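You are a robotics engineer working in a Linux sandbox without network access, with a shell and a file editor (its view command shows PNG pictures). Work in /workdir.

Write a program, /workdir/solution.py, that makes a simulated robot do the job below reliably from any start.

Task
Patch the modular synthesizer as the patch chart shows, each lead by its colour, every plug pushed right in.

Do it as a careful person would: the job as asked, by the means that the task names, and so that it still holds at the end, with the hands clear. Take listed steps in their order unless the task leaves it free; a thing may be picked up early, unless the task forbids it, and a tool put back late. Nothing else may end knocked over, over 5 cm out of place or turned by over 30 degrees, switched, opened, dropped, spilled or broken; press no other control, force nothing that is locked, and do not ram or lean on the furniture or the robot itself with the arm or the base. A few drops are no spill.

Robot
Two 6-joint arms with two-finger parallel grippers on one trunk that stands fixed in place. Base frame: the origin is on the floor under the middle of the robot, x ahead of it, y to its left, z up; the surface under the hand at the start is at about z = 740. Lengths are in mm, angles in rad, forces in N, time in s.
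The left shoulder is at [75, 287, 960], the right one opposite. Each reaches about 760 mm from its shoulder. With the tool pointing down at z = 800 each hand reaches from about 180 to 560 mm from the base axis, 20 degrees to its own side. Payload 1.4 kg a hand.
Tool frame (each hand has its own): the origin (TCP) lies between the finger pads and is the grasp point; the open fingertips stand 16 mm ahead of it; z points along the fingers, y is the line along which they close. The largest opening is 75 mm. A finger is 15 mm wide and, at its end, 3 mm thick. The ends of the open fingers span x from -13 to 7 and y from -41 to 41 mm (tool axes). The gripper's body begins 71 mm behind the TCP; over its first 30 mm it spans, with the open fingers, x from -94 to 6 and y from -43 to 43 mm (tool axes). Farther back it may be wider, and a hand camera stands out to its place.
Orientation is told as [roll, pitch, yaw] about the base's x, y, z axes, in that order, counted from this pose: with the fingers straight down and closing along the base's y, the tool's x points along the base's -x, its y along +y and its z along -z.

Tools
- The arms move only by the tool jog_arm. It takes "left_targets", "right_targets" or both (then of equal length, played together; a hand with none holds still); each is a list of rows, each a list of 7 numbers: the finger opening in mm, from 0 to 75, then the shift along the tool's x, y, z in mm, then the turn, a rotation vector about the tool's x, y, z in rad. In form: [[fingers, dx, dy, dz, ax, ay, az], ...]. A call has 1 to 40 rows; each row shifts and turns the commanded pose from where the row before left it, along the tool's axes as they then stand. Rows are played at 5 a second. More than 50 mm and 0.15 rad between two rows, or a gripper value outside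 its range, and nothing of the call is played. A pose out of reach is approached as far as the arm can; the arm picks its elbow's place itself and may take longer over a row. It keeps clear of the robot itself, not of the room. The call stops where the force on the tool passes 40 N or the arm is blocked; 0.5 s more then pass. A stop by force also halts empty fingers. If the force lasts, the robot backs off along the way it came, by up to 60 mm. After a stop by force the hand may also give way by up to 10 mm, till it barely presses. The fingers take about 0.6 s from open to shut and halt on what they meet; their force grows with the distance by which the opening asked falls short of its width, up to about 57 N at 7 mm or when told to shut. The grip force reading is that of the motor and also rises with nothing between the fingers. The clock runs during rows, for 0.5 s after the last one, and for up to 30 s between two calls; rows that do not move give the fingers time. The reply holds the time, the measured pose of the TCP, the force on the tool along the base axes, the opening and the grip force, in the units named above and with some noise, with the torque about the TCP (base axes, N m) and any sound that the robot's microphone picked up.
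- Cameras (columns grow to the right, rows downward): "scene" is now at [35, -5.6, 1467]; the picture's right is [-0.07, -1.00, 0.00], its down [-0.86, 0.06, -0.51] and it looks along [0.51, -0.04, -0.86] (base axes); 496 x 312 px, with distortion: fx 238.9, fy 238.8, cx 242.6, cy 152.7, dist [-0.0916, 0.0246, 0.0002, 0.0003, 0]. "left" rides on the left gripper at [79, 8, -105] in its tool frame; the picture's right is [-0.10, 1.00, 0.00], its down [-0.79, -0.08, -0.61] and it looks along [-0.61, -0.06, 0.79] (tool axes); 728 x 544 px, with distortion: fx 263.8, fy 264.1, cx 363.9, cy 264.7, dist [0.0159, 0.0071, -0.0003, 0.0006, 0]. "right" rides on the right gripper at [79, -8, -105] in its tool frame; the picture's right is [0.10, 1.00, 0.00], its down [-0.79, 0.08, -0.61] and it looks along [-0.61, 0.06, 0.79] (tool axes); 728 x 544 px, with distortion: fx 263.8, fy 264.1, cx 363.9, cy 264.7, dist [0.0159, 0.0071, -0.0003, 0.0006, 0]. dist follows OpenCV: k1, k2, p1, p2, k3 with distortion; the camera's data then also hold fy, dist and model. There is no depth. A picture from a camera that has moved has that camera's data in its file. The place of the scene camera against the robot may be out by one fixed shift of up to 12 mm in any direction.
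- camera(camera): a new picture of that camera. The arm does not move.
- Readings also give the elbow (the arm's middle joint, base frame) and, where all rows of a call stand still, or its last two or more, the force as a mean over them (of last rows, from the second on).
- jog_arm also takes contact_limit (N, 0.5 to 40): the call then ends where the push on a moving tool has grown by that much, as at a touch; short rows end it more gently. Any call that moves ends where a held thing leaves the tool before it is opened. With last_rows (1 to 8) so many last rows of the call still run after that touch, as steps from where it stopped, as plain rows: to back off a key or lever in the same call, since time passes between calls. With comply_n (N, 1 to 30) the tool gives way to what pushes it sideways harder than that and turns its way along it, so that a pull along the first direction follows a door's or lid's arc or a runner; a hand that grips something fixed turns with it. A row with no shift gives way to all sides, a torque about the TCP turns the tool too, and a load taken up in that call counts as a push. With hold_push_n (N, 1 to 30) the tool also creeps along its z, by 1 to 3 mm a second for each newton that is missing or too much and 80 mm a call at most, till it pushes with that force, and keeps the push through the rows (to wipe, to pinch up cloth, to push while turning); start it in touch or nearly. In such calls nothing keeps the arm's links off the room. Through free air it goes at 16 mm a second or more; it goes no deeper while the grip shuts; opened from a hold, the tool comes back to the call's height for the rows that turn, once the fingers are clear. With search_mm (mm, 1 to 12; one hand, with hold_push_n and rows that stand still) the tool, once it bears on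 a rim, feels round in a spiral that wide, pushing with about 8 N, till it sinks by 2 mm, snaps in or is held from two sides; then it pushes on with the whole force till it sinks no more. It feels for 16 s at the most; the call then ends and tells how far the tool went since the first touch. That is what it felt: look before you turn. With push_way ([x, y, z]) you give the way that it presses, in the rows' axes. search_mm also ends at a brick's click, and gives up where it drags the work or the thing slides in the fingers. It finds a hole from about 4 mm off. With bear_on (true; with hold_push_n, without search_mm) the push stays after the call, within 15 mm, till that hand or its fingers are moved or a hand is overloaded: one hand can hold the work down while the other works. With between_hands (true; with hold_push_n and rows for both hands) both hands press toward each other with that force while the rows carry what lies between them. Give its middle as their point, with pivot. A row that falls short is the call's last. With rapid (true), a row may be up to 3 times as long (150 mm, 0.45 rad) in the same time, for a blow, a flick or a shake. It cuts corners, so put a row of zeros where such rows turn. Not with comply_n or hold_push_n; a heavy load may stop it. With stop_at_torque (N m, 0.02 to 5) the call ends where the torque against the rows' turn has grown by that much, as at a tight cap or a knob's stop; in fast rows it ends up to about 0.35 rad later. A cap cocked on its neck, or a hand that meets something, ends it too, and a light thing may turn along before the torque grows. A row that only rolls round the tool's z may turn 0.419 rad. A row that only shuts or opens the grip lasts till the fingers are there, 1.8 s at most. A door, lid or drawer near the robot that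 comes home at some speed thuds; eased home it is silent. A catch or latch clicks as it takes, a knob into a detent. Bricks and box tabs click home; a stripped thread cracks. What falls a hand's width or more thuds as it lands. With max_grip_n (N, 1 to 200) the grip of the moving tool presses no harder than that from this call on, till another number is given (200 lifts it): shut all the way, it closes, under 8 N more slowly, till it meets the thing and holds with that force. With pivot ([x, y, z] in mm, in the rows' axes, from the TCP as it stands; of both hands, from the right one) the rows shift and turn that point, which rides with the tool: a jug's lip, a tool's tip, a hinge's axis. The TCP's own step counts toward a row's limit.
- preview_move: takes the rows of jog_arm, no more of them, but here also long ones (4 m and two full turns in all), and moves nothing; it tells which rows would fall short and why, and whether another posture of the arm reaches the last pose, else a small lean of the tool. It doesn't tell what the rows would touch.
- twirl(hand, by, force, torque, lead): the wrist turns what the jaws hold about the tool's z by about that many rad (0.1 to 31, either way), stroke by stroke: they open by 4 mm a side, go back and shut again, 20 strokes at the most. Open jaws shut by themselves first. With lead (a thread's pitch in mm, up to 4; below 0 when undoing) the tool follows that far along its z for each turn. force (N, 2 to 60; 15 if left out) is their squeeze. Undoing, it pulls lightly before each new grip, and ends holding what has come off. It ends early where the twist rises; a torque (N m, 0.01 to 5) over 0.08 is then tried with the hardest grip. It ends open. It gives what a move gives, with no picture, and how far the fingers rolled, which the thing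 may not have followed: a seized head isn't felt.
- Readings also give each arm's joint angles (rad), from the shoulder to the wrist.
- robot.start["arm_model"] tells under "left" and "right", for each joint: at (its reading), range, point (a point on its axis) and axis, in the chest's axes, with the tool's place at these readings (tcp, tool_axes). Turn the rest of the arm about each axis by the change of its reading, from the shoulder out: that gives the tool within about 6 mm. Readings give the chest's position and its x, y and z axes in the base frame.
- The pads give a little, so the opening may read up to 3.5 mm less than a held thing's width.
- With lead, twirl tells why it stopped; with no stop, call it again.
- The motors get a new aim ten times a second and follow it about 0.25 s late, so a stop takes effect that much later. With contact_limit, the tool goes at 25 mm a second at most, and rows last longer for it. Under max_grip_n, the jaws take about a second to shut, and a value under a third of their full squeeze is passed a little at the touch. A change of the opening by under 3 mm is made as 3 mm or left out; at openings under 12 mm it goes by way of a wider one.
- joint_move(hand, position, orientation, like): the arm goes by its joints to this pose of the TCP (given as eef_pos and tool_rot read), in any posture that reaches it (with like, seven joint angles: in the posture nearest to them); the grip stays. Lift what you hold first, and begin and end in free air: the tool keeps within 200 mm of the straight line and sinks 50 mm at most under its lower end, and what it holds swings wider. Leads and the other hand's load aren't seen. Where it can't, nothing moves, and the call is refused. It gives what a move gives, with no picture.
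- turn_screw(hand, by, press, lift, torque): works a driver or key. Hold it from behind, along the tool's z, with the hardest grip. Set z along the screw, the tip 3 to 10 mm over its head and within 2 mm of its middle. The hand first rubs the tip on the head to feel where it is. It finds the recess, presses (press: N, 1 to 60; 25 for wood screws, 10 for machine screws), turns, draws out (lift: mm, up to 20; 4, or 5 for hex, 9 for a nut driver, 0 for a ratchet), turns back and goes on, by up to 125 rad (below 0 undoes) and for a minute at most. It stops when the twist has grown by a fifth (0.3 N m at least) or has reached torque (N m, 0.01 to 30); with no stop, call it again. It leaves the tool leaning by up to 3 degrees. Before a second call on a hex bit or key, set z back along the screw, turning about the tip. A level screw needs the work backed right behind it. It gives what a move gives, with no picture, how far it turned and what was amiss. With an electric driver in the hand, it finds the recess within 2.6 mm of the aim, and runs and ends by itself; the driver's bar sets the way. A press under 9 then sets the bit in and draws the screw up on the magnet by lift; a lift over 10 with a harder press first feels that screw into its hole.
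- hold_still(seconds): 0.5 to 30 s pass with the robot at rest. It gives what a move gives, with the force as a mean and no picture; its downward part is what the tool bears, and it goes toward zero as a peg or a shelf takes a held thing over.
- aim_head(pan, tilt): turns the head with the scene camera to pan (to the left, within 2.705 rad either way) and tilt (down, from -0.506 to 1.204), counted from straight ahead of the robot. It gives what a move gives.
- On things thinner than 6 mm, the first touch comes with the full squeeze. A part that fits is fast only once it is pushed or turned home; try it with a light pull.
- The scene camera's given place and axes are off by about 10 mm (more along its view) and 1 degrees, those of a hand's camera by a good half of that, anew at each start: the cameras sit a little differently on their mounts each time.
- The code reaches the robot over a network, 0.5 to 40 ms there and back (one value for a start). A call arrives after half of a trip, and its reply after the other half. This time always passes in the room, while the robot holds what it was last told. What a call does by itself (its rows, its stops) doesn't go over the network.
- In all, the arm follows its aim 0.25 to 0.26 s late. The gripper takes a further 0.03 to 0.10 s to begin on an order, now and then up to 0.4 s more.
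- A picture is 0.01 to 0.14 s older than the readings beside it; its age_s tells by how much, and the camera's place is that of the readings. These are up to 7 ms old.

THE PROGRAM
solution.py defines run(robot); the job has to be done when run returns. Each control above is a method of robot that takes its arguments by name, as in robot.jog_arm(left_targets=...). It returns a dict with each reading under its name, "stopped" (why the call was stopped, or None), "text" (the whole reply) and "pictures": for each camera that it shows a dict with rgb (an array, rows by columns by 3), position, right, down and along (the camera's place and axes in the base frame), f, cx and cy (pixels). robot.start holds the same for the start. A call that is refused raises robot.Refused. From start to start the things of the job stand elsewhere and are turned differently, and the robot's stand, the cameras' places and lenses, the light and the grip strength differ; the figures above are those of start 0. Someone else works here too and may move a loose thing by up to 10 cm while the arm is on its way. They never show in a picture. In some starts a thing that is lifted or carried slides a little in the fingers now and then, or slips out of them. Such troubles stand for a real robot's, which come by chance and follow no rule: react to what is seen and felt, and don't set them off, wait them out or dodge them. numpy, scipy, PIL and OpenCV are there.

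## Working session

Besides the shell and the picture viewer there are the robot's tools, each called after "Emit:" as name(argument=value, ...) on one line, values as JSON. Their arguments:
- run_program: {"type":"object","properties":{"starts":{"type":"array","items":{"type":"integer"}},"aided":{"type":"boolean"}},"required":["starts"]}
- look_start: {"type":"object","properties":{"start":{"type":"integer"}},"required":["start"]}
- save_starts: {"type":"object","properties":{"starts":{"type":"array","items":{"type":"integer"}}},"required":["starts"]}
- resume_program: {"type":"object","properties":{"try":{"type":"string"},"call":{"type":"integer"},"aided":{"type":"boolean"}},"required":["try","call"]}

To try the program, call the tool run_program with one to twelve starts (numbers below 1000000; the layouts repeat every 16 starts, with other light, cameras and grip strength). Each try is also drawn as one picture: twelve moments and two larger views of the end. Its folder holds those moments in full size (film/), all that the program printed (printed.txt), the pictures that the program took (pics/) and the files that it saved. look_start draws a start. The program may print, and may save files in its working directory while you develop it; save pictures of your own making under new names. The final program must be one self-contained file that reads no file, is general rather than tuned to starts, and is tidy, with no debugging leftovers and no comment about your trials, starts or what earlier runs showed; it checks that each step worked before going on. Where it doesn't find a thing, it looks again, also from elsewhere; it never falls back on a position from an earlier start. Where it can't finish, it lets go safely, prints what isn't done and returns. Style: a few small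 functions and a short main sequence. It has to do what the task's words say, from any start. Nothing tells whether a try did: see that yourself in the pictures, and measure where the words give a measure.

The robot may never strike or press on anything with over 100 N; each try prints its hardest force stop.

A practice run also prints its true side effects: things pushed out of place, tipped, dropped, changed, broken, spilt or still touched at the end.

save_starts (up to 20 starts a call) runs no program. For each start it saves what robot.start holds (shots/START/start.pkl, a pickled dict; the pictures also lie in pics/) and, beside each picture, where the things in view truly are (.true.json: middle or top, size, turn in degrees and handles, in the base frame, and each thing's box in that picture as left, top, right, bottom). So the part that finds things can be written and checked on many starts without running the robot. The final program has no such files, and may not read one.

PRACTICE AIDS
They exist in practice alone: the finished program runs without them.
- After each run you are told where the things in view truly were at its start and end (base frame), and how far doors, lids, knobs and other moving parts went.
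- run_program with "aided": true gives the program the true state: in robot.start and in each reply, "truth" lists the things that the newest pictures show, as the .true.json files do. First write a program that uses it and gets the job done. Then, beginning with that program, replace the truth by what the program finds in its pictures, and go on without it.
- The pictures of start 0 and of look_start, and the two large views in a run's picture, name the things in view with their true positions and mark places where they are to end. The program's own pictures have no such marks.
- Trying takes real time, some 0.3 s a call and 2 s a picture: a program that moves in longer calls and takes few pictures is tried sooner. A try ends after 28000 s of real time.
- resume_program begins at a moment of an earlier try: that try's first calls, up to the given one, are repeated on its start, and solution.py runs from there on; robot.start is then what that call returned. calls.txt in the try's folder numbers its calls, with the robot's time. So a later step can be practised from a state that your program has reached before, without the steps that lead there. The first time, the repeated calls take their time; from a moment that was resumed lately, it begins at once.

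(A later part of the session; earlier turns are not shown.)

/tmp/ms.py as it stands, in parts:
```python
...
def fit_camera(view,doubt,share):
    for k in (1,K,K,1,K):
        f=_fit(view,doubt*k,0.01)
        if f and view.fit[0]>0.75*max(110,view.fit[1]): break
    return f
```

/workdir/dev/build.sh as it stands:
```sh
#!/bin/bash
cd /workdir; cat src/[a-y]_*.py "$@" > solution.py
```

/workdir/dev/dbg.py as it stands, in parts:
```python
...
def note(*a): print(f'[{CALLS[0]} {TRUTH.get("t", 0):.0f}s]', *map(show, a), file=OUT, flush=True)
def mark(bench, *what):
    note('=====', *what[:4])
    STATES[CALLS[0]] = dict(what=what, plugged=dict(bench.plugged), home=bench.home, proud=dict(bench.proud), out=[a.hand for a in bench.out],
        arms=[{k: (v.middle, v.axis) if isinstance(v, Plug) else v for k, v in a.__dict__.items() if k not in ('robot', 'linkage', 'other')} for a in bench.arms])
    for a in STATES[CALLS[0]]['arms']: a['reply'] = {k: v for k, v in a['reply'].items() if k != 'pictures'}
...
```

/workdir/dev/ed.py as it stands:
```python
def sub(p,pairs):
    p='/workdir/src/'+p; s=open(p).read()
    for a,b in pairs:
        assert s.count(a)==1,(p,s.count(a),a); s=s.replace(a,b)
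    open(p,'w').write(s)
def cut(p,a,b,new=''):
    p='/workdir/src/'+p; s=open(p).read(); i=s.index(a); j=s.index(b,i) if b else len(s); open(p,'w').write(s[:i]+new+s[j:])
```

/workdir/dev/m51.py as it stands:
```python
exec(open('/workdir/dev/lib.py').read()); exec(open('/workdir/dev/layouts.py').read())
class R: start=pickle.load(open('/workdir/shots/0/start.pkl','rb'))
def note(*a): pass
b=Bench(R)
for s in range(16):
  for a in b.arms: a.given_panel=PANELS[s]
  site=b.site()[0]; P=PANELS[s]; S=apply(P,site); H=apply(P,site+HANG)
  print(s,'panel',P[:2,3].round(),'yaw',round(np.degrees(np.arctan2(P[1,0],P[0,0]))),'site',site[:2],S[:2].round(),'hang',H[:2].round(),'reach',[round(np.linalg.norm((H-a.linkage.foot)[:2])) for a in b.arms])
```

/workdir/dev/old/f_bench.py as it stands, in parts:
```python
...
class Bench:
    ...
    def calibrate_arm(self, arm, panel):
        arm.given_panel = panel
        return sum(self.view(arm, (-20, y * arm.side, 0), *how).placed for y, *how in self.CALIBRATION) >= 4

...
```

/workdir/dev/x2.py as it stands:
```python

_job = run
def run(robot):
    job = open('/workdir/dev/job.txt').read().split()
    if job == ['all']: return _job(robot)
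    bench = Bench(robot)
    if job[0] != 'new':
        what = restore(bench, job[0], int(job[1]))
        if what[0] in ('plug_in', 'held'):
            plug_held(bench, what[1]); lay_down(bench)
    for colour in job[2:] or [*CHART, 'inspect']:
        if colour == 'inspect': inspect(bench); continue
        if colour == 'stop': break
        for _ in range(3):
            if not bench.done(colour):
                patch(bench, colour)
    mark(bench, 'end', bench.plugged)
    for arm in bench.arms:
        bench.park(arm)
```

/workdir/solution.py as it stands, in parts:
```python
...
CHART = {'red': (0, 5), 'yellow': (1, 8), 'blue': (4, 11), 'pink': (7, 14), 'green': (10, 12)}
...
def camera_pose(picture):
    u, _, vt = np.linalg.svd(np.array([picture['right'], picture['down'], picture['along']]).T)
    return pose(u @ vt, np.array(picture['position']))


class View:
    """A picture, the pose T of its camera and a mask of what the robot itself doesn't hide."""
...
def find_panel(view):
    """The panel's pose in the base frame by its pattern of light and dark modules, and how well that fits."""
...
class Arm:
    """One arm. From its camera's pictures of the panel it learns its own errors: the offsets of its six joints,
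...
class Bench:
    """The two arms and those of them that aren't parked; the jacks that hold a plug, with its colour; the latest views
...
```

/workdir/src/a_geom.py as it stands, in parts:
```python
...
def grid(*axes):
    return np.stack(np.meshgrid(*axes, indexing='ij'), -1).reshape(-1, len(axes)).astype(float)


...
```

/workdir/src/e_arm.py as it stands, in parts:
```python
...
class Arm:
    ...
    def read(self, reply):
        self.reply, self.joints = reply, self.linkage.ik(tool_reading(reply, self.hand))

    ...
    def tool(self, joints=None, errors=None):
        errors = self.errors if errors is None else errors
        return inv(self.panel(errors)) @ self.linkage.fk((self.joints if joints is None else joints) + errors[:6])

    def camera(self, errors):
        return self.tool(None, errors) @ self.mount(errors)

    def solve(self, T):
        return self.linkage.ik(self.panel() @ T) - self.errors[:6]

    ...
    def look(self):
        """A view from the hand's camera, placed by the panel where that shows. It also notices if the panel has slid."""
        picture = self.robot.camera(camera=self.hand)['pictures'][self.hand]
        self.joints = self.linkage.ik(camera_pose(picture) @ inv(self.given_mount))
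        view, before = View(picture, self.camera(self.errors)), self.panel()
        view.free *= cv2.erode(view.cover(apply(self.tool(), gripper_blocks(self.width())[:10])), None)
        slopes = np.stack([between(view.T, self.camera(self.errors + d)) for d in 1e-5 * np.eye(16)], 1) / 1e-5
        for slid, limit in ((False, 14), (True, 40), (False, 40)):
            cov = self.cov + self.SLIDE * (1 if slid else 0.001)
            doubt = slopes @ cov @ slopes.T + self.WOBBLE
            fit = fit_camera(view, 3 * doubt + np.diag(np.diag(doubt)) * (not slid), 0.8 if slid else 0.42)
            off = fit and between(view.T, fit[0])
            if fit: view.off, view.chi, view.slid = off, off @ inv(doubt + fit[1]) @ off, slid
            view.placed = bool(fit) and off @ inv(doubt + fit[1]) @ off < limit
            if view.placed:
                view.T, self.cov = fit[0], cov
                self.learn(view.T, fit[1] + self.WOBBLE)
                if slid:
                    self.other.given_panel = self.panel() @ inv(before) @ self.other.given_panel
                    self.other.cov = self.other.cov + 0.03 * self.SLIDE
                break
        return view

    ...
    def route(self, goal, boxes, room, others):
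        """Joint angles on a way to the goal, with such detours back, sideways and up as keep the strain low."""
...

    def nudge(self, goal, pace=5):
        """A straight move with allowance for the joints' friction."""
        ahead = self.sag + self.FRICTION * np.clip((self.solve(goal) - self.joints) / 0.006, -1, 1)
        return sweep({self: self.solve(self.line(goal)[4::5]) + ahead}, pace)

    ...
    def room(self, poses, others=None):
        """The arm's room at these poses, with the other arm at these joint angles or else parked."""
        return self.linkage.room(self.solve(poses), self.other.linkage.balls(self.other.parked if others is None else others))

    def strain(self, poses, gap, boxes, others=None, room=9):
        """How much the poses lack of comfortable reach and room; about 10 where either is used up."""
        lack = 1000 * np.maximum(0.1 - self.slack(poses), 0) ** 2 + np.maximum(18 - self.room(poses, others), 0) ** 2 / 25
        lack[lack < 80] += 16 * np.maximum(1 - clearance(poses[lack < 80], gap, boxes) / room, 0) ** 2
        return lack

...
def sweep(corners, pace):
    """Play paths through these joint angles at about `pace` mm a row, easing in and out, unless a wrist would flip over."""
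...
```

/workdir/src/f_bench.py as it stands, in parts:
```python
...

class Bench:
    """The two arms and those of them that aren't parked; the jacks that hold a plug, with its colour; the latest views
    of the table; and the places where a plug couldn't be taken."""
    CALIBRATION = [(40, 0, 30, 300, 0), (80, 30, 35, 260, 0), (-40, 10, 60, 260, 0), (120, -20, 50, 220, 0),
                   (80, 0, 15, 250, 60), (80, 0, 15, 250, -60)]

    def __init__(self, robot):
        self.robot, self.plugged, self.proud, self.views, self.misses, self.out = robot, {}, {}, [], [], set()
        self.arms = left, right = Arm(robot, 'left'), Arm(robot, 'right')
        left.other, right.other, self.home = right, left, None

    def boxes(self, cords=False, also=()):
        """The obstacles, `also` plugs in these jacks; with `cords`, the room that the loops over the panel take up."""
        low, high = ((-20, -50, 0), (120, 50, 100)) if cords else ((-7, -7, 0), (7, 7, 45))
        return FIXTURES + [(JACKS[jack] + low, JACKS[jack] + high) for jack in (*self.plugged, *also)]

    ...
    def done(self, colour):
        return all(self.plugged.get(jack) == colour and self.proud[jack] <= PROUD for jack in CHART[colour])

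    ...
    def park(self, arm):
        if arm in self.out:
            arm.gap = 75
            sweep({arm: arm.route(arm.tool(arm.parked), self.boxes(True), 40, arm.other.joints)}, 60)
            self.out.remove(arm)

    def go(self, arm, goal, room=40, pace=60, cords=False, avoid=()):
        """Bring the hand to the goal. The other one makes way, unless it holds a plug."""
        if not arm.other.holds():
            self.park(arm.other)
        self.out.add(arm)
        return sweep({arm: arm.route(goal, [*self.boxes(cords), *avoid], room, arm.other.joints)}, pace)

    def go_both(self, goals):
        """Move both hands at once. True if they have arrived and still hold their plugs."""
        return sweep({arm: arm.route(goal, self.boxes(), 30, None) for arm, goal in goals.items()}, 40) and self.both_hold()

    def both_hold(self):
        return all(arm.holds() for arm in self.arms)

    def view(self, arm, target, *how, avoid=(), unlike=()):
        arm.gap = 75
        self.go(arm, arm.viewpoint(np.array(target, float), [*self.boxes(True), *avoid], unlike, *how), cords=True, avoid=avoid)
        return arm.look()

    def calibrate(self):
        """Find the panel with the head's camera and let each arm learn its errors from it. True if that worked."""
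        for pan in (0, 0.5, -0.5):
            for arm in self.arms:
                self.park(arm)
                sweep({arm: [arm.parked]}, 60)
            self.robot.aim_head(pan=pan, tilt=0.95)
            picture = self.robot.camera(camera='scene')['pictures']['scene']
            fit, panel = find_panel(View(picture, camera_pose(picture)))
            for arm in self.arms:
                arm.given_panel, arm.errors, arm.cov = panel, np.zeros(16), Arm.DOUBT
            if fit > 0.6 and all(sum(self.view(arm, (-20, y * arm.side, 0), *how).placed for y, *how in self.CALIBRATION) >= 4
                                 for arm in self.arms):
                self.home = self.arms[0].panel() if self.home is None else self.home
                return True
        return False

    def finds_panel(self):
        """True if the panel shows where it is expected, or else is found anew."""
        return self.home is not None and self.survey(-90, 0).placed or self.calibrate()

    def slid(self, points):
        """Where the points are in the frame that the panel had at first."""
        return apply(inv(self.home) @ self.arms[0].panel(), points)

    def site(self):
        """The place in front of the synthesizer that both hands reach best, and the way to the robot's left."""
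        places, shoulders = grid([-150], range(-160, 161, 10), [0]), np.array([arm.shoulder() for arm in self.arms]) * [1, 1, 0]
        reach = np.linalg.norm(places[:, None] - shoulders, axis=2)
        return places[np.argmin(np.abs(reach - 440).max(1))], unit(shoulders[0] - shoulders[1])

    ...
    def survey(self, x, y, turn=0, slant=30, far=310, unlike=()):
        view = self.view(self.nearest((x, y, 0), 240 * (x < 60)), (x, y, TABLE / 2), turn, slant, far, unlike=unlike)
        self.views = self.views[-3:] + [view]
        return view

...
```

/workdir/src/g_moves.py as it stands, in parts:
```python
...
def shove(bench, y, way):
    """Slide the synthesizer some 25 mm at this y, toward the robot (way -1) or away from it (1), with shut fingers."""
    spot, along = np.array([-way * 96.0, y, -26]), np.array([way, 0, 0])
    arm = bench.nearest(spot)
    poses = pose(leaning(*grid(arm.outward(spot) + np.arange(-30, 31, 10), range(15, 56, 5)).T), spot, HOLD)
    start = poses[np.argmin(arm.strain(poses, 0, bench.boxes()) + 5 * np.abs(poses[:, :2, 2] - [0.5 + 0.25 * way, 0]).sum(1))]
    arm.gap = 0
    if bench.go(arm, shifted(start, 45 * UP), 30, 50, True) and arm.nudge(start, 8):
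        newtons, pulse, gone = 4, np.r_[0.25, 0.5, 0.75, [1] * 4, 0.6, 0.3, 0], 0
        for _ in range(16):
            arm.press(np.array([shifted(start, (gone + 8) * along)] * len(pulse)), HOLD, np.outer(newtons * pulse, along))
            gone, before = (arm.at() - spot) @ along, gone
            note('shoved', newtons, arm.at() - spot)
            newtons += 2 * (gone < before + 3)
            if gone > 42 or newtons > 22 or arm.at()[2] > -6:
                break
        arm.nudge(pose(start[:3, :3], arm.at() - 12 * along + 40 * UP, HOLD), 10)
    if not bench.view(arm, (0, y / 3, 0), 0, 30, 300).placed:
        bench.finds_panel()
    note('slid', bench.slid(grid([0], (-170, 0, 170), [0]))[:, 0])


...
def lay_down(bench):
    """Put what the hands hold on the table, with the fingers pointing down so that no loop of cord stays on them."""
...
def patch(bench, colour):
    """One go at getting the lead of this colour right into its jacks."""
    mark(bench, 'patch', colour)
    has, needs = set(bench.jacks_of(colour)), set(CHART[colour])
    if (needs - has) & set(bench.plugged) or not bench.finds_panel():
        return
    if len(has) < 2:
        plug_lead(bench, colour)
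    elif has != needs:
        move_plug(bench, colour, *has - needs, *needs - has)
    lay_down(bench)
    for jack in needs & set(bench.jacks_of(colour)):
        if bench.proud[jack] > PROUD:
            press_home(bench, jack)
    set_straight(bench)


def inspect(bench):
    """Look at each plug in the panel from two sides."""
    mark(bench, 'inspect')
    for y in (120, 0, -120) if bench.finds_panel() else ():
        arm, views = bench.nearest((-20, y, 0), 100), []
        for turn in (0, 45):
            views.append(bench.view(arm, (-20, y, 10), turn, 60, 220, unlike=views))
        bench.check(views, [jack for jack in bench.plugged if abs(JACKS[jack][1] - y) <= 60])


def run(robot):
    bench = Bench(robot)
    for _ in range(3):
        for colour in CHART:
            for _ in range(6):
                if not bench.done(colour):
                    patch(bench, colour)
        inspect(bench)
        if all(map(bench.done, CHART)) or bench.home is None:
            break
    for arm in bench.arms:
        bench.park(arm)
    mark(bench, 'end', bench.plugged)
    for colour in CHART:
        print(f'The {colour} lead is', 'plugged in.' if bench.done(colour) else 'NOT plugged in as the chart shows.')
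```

```bash
cd /workdir && cat > /tmp/e.py <<'EOF'
exec(open('/workdir/dev/ed.py').read())
sub('e_arm.py',[
("""            fit = fit_camera(view, 3 * doubt + np.diag(np.diag(doubt)) * (not slid), 0.8 if slid else 0.42)
""","""            share = 0.75 if np.trace(doubt) > 120 else 0.42
            fit = fit_camera(view, 3 * doubt + np.diag(np.diag(doubt)) * (not slid), share)
"""),
("""    def nudge(self, goal, pace=5):
""","""    def cramped(self):
        return self.room(self.tool(), self.other.joints) < 12

    def travel(self, goal, boxes, room, pace):
        \"\"\"True if the hand has got to the goal. Stopped by the other arm, it draws back and tries once more.\"\"\"
        for _ in range(2):
            if sweep({self: self.route(goal, boxes, room, self.other.joints)}, pace):
                return True
            if not self.cramped():
                break
            poses = self.tool(self.joints + 0.1 * grid(*[(-1, 0, 1)] * 5, [0]))
            cost = self.strain(poses, self.gap, boxes, self.other.joints) - np.minimum(self.room(poses, self.other.joints), 50)
            sweep({self: [self.solve(poses[np.argmin(cost)])]}, 20)
        return False

    def nudge(self, goal, pace=5):
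""")])
sub('f_bench.py',[
("""    CALIBRATION = [(40, 0, 30, 300, 0), (80, 30, 35, 260, 0), (-40, 10, 60, 260, 0), (120, -20, 50, 220, 0),
                   (80, 0, 15, 250, 60), (80, 0, 15, 250, -60)]
""","""    # Views for calibration: y of the target, then turn, slant, distance and roll of the camera.
    CALIBRATION = [(80, 0, 15, 250, -60), (80, 0, 15, 250, 60), (40, 0, 30, 300, 0), (80, 30, 35, 260, 0),
                   (-40, 10, 60, 260, 0), (120, -20, 50, 220, 0)]
"""),
("""            sweep({arm: arm.route(arm.tool(arm.parked), self.boxes(True), 40, arm.other.joints)}, 60)
            self.out.remove(arm)
""","""            if arm.travel(arm.tool(arm.parked), self.boxes(True), 40, 60):
                self.out.remove(arm)
"""),
("""        return sweep({arm: arm.route(goal, [*self.boxes(cords), *avoid], room, arm.other.joints)}, pace)
""","""        return arm.travel(goal, [*self.boxes(cords), *avoid], room, pace)
"""),
("""        \"\"\"Move both hands at once. True if they have arrived and still hold their plugs.\"\"\"
        return sweep({arm: arm.route(goal, self.boxes(), 30, None) for arm, goal in goals.items()}, 40) and self.both_hold()
""","""        \"\"\"Move both hands at once, or else one after the other. True if they have arrived and still hold their plugs.\"\"\"
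        arrived = (sweep({arm: arm.route(goal, self.boxes(), 30, None) for arm, goal in goals.items()}, 40)
                   or self.arms[0].cramped() and all(self.go(arm, goal, 30, 30) for arm, goal in reversed(goals.items())))
        return arrived and self.both_hold()
"""),
("""            if fit > 0.6 and all(sum(self.view(arm, (-20, y * arm.side, 0), *how).placed for y, *how in self.CALIBRATION) >= 4
                                 for arm in self.arms):
""","""            if fit > 0.6 and all(map(self.calibrate_arm, self.arms)):
"""),
("""    def calibrate(self):
""","""    def calibrate_arm(self, arm):
        \"\"\"Let the arm learn its errors from views of the panel; those that fail get a second go. True if that worked.\"\"\"
        left = self.CALIBRATION
        for _ in range(2):
            left = [(y, *how) for y, *how in left if not self.view(arm, (-20, y * arm.side, 0), *how).placed]
        return len(left) <= 2

    def calibrate(self):
"""),
("""        \"\"\"Find the panel with the head's camera and let each arm learn its errors from it. True if that worked.\"\"\"""",
 """        \"\"\"Find the panel with the head's camera, then with each hand's. True if that worked.\"\"\""""),
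("""grid([-150], range(-160, 161, 10), [0])""","""grid((-150, -240), range(-160, 161, 10), [0])"""),
("""np.argmin(np.abs(reach - 440).max(1))""","""np.argmin(np.square(reach - 440).sum(1))"""),
])
sub('g_moves.py',[("""    for arm in bench.arms:
        bench.park(arm)
    mark(bench, 'end'""","""    for arm in 2 * bench.arms:
        bench.park(arm)
    mark(bench, 'end'""")])
EOF
python3 /tmp/e.py && python3 dev/m51.py
```

```text
0 panel [536. -40.] yaw -1 site [-150.   40.] [387.   3.] hang [447.   2.] reach [488, 490]
1 panel [526. -86.] yaw 0 site [-150.   90.] [376.   4.] hang [436.   4.] reach [478, 483]
2 panel [494. -38.] yaw 0 site [-150.   40.] [344.   2.] hang [404.   2.] reach [455, 458]
3 panel [525.  36.] yaw 2 site [-150.  -30.] [376.   1.] hang [436.   3.] reach [479, 483]
4 panel [539.   2.] yaw 0 site [-150.    0.] [389.   2.] hang [449.   2.] reach [490, 492]
5 panel [525. -19.] yaw 0 site [-150.   20.] [375.   1.] hang [435.   1.] reach [480, 481]
6 panel [538. 114.] yaw 2 site [-150. -110.] [392.  -3.] hang [452.  -0.] reach [494, 494]
7 panel [538.  17.] yaw 2 site [-150.  -10.] [388.   1.] hang [448.   4.] reach [488, 493]
8 panel [540. -41.] yaw -5 site [-150.   30.] [394.   2.] hang [453.  -4.] reach [497, 493]
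9 panel [562.  62.] yaw 0 site [-150.  -60.] [412.   2.] hang [472.   2.] reach [508, 511]
10 panel [527.  36.] yaw -5 site [-150.  -50.] [373.  -1.] hang [433.  -6.] reach [482, 475]
11 panel [513. -44.] yaw -2 site [-150.   40.] [364.   2.] hang [424.  -1.] reach [472, 472]
12 panel [545.  15.] yaw 3 site [-150.  -10.] [396.  -3.] hang [456.   0.] reach [496, 497]
13 panel [525. -30.] yaw -2 site [-150.   30.] [376.   5.] hang [436.   3.] reach [479, 483]
14 panel [487. 326.] yaw 50 site [-240. -120.] [425.  65.] hang [463. 111.] reach [445, 576]
15 panel [541.  29.] yaw 4 site [-150.  -20.] [393.  -1.] hang [453.   3.] reach [492, 496]
```

```bash
cd /workdir && cat > dev/x3.py <<'EOF'

def run(robot):
    bench = Bench(robot); L, R = bench.arms
    note('calibrated', bench.calibrate())
    cases = [([-59, -36, 189, 147, 72, -90], [102, 50, 121, -11, 165, -177]), ([-96, -36, 194, 142, 49, -111], [103, 50, 121, -12, 165, -177]),
             ([-13, -30, 184, 124, 130, 1], [103, 52, 121, -14, 166, -176]), ([-11, 11, 192, 101, 120, -50], [95, 73, 115, 30, 154, 4]),
             ([-20, -36, 193, 135, 142, 18], [118, 63, 109, -13, 270, -175])]
    for i, (a, b) in enumerate(cases):
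        a, b = np.array(a) / 100, np.array(b) / 100
        for arm in 2 * bench.arms: bench.park(arm)
        sweep({L: np.linspace(L.joints, a, 8)}, 60)
        sweep({R: np.linspace(R.joints, b + [-0.7, 0, 0, 0, 0, 0], 8)}, 60)
        sweep({R: np.linspace(R.joints, b + [0.1, 0, 0, 0, 0, 0], 8)}, 30)
        note('jammed', i, L.room(L.tool(), R.joints), L.joints * 100, R.joints * 100)
        bench.out = {L, R}
        for arm in 2 * (bench.arms if i % 2 == 0 else bench.arms[::-1]):
            bench.park(arm); note('  parked', arm.hand, arm not in bench.out, L.room(L.tool(), R.joints))
    print(open('notes.txt').read()[-10:])
EOF
dev/build.sh dev/x3.py dev/dbg.py && python3 -c "
import ast;ast.parse(open('/workdir/solution.py').read())"
```

```text
(no output)
```

Emit:
run_program(starts=[46], aided=true)

```text
start 46: the program ran to its end; ended at 233 s after 79 calls; force stops 0; side effects: none; picture: runs/045_start46/film.png
truly, at the start (base frame, mm): red patch lead middle [565.0, 161.0, 743.0]; red plug middle [609.0, 74.0, 745.0], turned -165.0 degrees; red plug middle [568.0, 64.0, 745.0], turned -167.0 degrees; yellow patch lead middle [351.0, 203.0, 747.0]; yellow plug middle [255.0, 221.0, 745.0], turned 64.0 degrees; yellow plug middle [273.0, 259.0, 746.0], turned 64.0 degrees; blue patch lead middle [586.0, 431.0, 743.0]; blue plug middle [671.0, 385.0, 745.0], turned -131.0 degrees; blue plug middle [644.0, 353.0, 745.0], turned -131.0 degrees; green patch lead middle [326.0, 420.0, 743.0]; green plug middle [232.0, 441.0, 745.0], turned 62.0 degrees; green plug middle [249.0, 479.0, 745.0], turned 66.0 degrees; pink patch lead middle [342.0, 223.0, 743.0]; pink plug middle [407.0, 151.0, 745.0], turned -150.0 degrees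; pink plug middle [371.0, 130.0, 745.0], turned -150.0 degrees; reel nut middle [117.0, 484.0, 748.0], turned -45.0 degrees
truly, at the end (base frame, mm): red patch lead middle [565.0, 161.0, 743.0]; red plug middle [609.0, 74.0, 745.0], turned -165.0 degrees; yellow patch lead middle [351.0, 203.0, 747.0]; yellow plug middle [255.0, 221.0, 745.0], turned 64.0 degrees; yellow plug middle [273.0, 259.0, 746.0], turned 64.0 degrees; blue patch lead middle [586.0, 431.0, 743.0]; blue plug middle [671.0, 385.0, 745.0], turned -131.0 degrees; green patch lead middle [326.0, 420.0, 743.0]; green plug middle [232.0, 441.0, 745.0], turned 62.0 degrees; green plug middle [249.0, 479.0, 745.0], turned 66.0 degrees; pink patch lead middle [342.0, 223.0, 743.0]; pink plug middle [407.0, 151.0, 745.0], turned -150.0 degrees; pink plug middle [371.0, 130.0, 745.0], turned -150.0 degrees; full reel middle [191.0, 572.0, 746.0], turned -45.0 degrees; modular synthesizer middle [487.0, 326.0, 770.0], turned -40.0 degrees; tape recorder middle [67.0, 788.0, 792.0], turned -45.0 degrees
True 88.8

real s 81 cpu 17
```

```bash
cd /workdir && cut -c1-200 runs/045_start46/notes.txt
```

```text
[6 15s]   look#0 l (169, 172, 13) [-1.4  1.5  4.6  8.2 11.6  7.5] 5 
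[8 21s]   look#1 l (154, 154, 12) [ 0.5 -0.9  0.3  2.3  4.2  3.9] 4 
[10 25s]   look#2 l (182, 182, 8) [ 0.  -0.3 -0.3 -1.   0.4 -0.6] 2 
[12 27s]   look#3 l (170, 181, 8) [-0.3  0.5 -0.   0.4  0.6 -0.5] 2 
[14 30s]   look#4 l (138, 141, 5) [-0.1  0.1  0.1 -0.6  3.6 -2.2] 5 
[16 34s]   look#5 l (183, 190, 7) [-0.5 -0.4 -0.7 -0.1 -0.5  0.1] 11 
[19 46s]   look#6 r (186, 186, 9) [-2.7  1.4  3.9  8.6  6.5 -2.4] 3 
[21 54s]   look#7 r (125, 125, 8) [-0.5 -2.   0.1  4.3 13.8  5.2] 9 
[23 58s]   look#8 r (167, 190, 6) [ 0.1 -0.  -0.1 -0.  -0.4 -1.2] 1 
[25 60s]   look#9 r (160, 190, 4) [ 0.1  0.1 -0.   0.8  1.3  1.7] 2 
[27 63s]   look#10 r (172, 187, 9) [-0.2  0.1  0.  -0.3 -0.9 -1. ] 2 
[29 66s]   look#11 r (114, 150, 7) [-0.2 -0.1  0.2 -2.   3.9 -2.7] 10 
[29 66s] calibrated True
[36 92s] NOTE refused:joint_move it found no way there; nothing moved
[36 92s]   STOP ['r'] ['right hand out of reach, approached as far as the arm can: row 16 (row 16: the arm would meet the other arm; short by 12.0 mm and '] [-58 -36 189 146  73 -89] [ 101   48  123  
[36 92s] jammed 0 1.5 [-58.2 -35.9 189.4 146.3  73.4 -88.6] [ 100.6   47.8  123.2  -11.2  164.8 -176.4]
[37 97s]   parked left True 84.1
[39 107s]   parked right True 84.1
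[39 107s]   parked left True 84.1
[39 107s]   parked right True 84.1
[46 127s]   STOP ['r'] ['right hand out of reach, approached as far as the arm can: row 17 (row 17: the arm would meet the other arm; short by 24.0 mm and '] [ -96  -36  193  142   49 -111] [ 103   49
[46 127s] jammed 1 -14.5 [ -95.9  -36.2  193.4  142.2   48.8 -111.5] [ 103.3   48.8  121.5  -11.6  165.1 -176.4]
[48 137s]   parked right True 63.2
[49 143s]   parked left True 85.4
[49 143s]   parked right True 85.4
[49 143s]   parked left True 85.4
[56 161s]   STOP ['r'] ['right hand out of reach, approached as far as the arm can: row 16 (row 16: the arm would meet the other arm; short by 10.0 mm and '] [-12 -30 185 124 131   1] [ 102   50  122 
[56 161s] jammed 2 -6.8 [-12.4 -29.7 184.6 123.6 131.    1. ] [ 102.    50.3  122.3  -13.7  165.8 -175.4]
[57 165s]   parked left True 89.9
[59 175s]   parked right True 89.9
[59 175s]   parked left True 89.9
[59 175s]   parked right True 89.9
[66 190s]   STOP ['r'] ['right hand out of reach, approached as far as the arm can: row 16 (row 16: the arm would meet the other arm; short by 10.0 mm and '] [-10  10 191 102 121 -49] [ 94  72 115  30
[66 190s] jammed 3 -8.0 [-10.4  10.3 191.3 102.3 120.8 -49.1] [ 93.8  71.8 115.5  30.4 153.8   4.2]
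[67 198s]   parked right True 106.0
[68 202s]   parked left True 88.5
[68 202s]   parked right True 88.5
[68 202s]   parked left True 88.5
[75 218s]   STOP ['r'] ['right hand out of reach, approached as far as the arm can: row 16 (row 16: the arm would meet the other arm; short by 4.0 mm and 0'] [-19 -36 193 134 143  18] [ 118   62  109 
[75 218s] jammed 4 10.3 [-18.7 -35.6 192.6 134.  143.2  17.8] [ 117.5   62.   108.9  -11.4  269.5 -174.1]
[76 222s]   parked left True 88.8
[78 233s]   parked right True 88.8
[78 233s]   parked left True 88.8
[78 233s]   parked right True 88.8
```

```bash
cd /workdir && cat > /tmp/e.py <<'EOF'
exec(open('/workdir/dev/ed.py').read())
cut('f_bench.py','''    def calibrate(self):
''','''    def slid(self, points):''','''    def calibrate(self):
        """Find the panel with the head's camera, then with each hand's."""
        for pan in (0, 0.5, -0.5):
            for arm in self.arms:
                self.park(arm)
                sweep({arm: [arm.parked]}, 60)
            self.robot.aim_head(pan=pan, tilt=0.95)
            picture = self.robot.camera(camera='scene')['pictures']['scene']
            fit, panel = find_panel(View(picture, camera_pose(picture)))
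            if fit > 0.6:
                for arm in self.arms:
                    arm.given_panel, arm.errors, arm.cov = panel, np.zeros(16), Arm.DOUBT
                if all(map(self.calibrate_arm, self.arms)):
                    return
        raise Lost("the synthesizer's panel can't be found")

    def check_panel(self):
        """See that the panel is where it is expected, or else find it anew."""
        if not any(self.survey(-90, y).placed for y in (0, -80, 80)):
            self.calibrate()

''')
sub('f_bench.py',[("""class Bench:
""",'''class Lost(Exception):
    """The job can't go on."""


class Bench:
''')])
sub('g_moves.py',[("        bench.finds_panel()\n","        bench.check_panel()\n"),
("""    if (needs - has) & set(bench.plugged) or not bench.finds_panel():
        return
""","""    if (needs - has) & set(bench.plugged):
        return
    bench.check_panel()
"""),
("""    for y in (120, 0, -120) if bench.finds_panel() else ():
""","""    bench.check_panel()
    for y in (120, 0, -120):
""")])
cut('g_moves.py','def run(robot):',None,'''def patch_all(bench):
    for _ in range(3):
        for colour in CHART:
            for _ in range(6):
                if not bench.done(colour):
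                    patch(bench, colour)
        inspect(bench)
        if all(map(bench.done, CHART)):
            break


def run(robot):
    bench = Bench(robot)
    try:
        bench.calibrate()
        bench.home = bench.arms[0].panel()
        patch_all(bench)
    except (Lost, robot.Refused) as why:
        print('Giving up:', why)
        lay_down(bench)
    for arm in 2 * bench.arms:
        bench.park(arm)
    mark(bench, 'end', bench.plugged)
    for colour in CHART:
        print(f'The {colour} lead is', 'plugged in.' if bench.done(colour) else 'NOT plugged in as the chart shows.')
''')
EOF
python3 /tmp/e.py && grep -n 'finds_panel\|\.home' src/*.py dev/x2.py; sed -i "s/    if job\[0\] != 'new':/    if job[0] == 'new': bench.calibrate(); bench.home = bench.arms[0].panel()\n    else:/" dev/x2.py; cat dev/job.txt; dev/build.sh dev/x2.py dev/dbg.py && python3 -m pyflakes solution.py 2>/dev/null | head; python3 -c "
import ast;ast.parse(open('/workdir/solution.py').read())"; cp solution.py dev/sol_046.py
```

```text
src/f_bench.py:34:        left.other, right.other, self.home = right, left, None
src/f_bench.py:117:        return apply(inv(self.home) @ self.arms[0].panel(), points)
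src/g_moves.py:524:        bench.home = bench.arms[0].panel()
all
```

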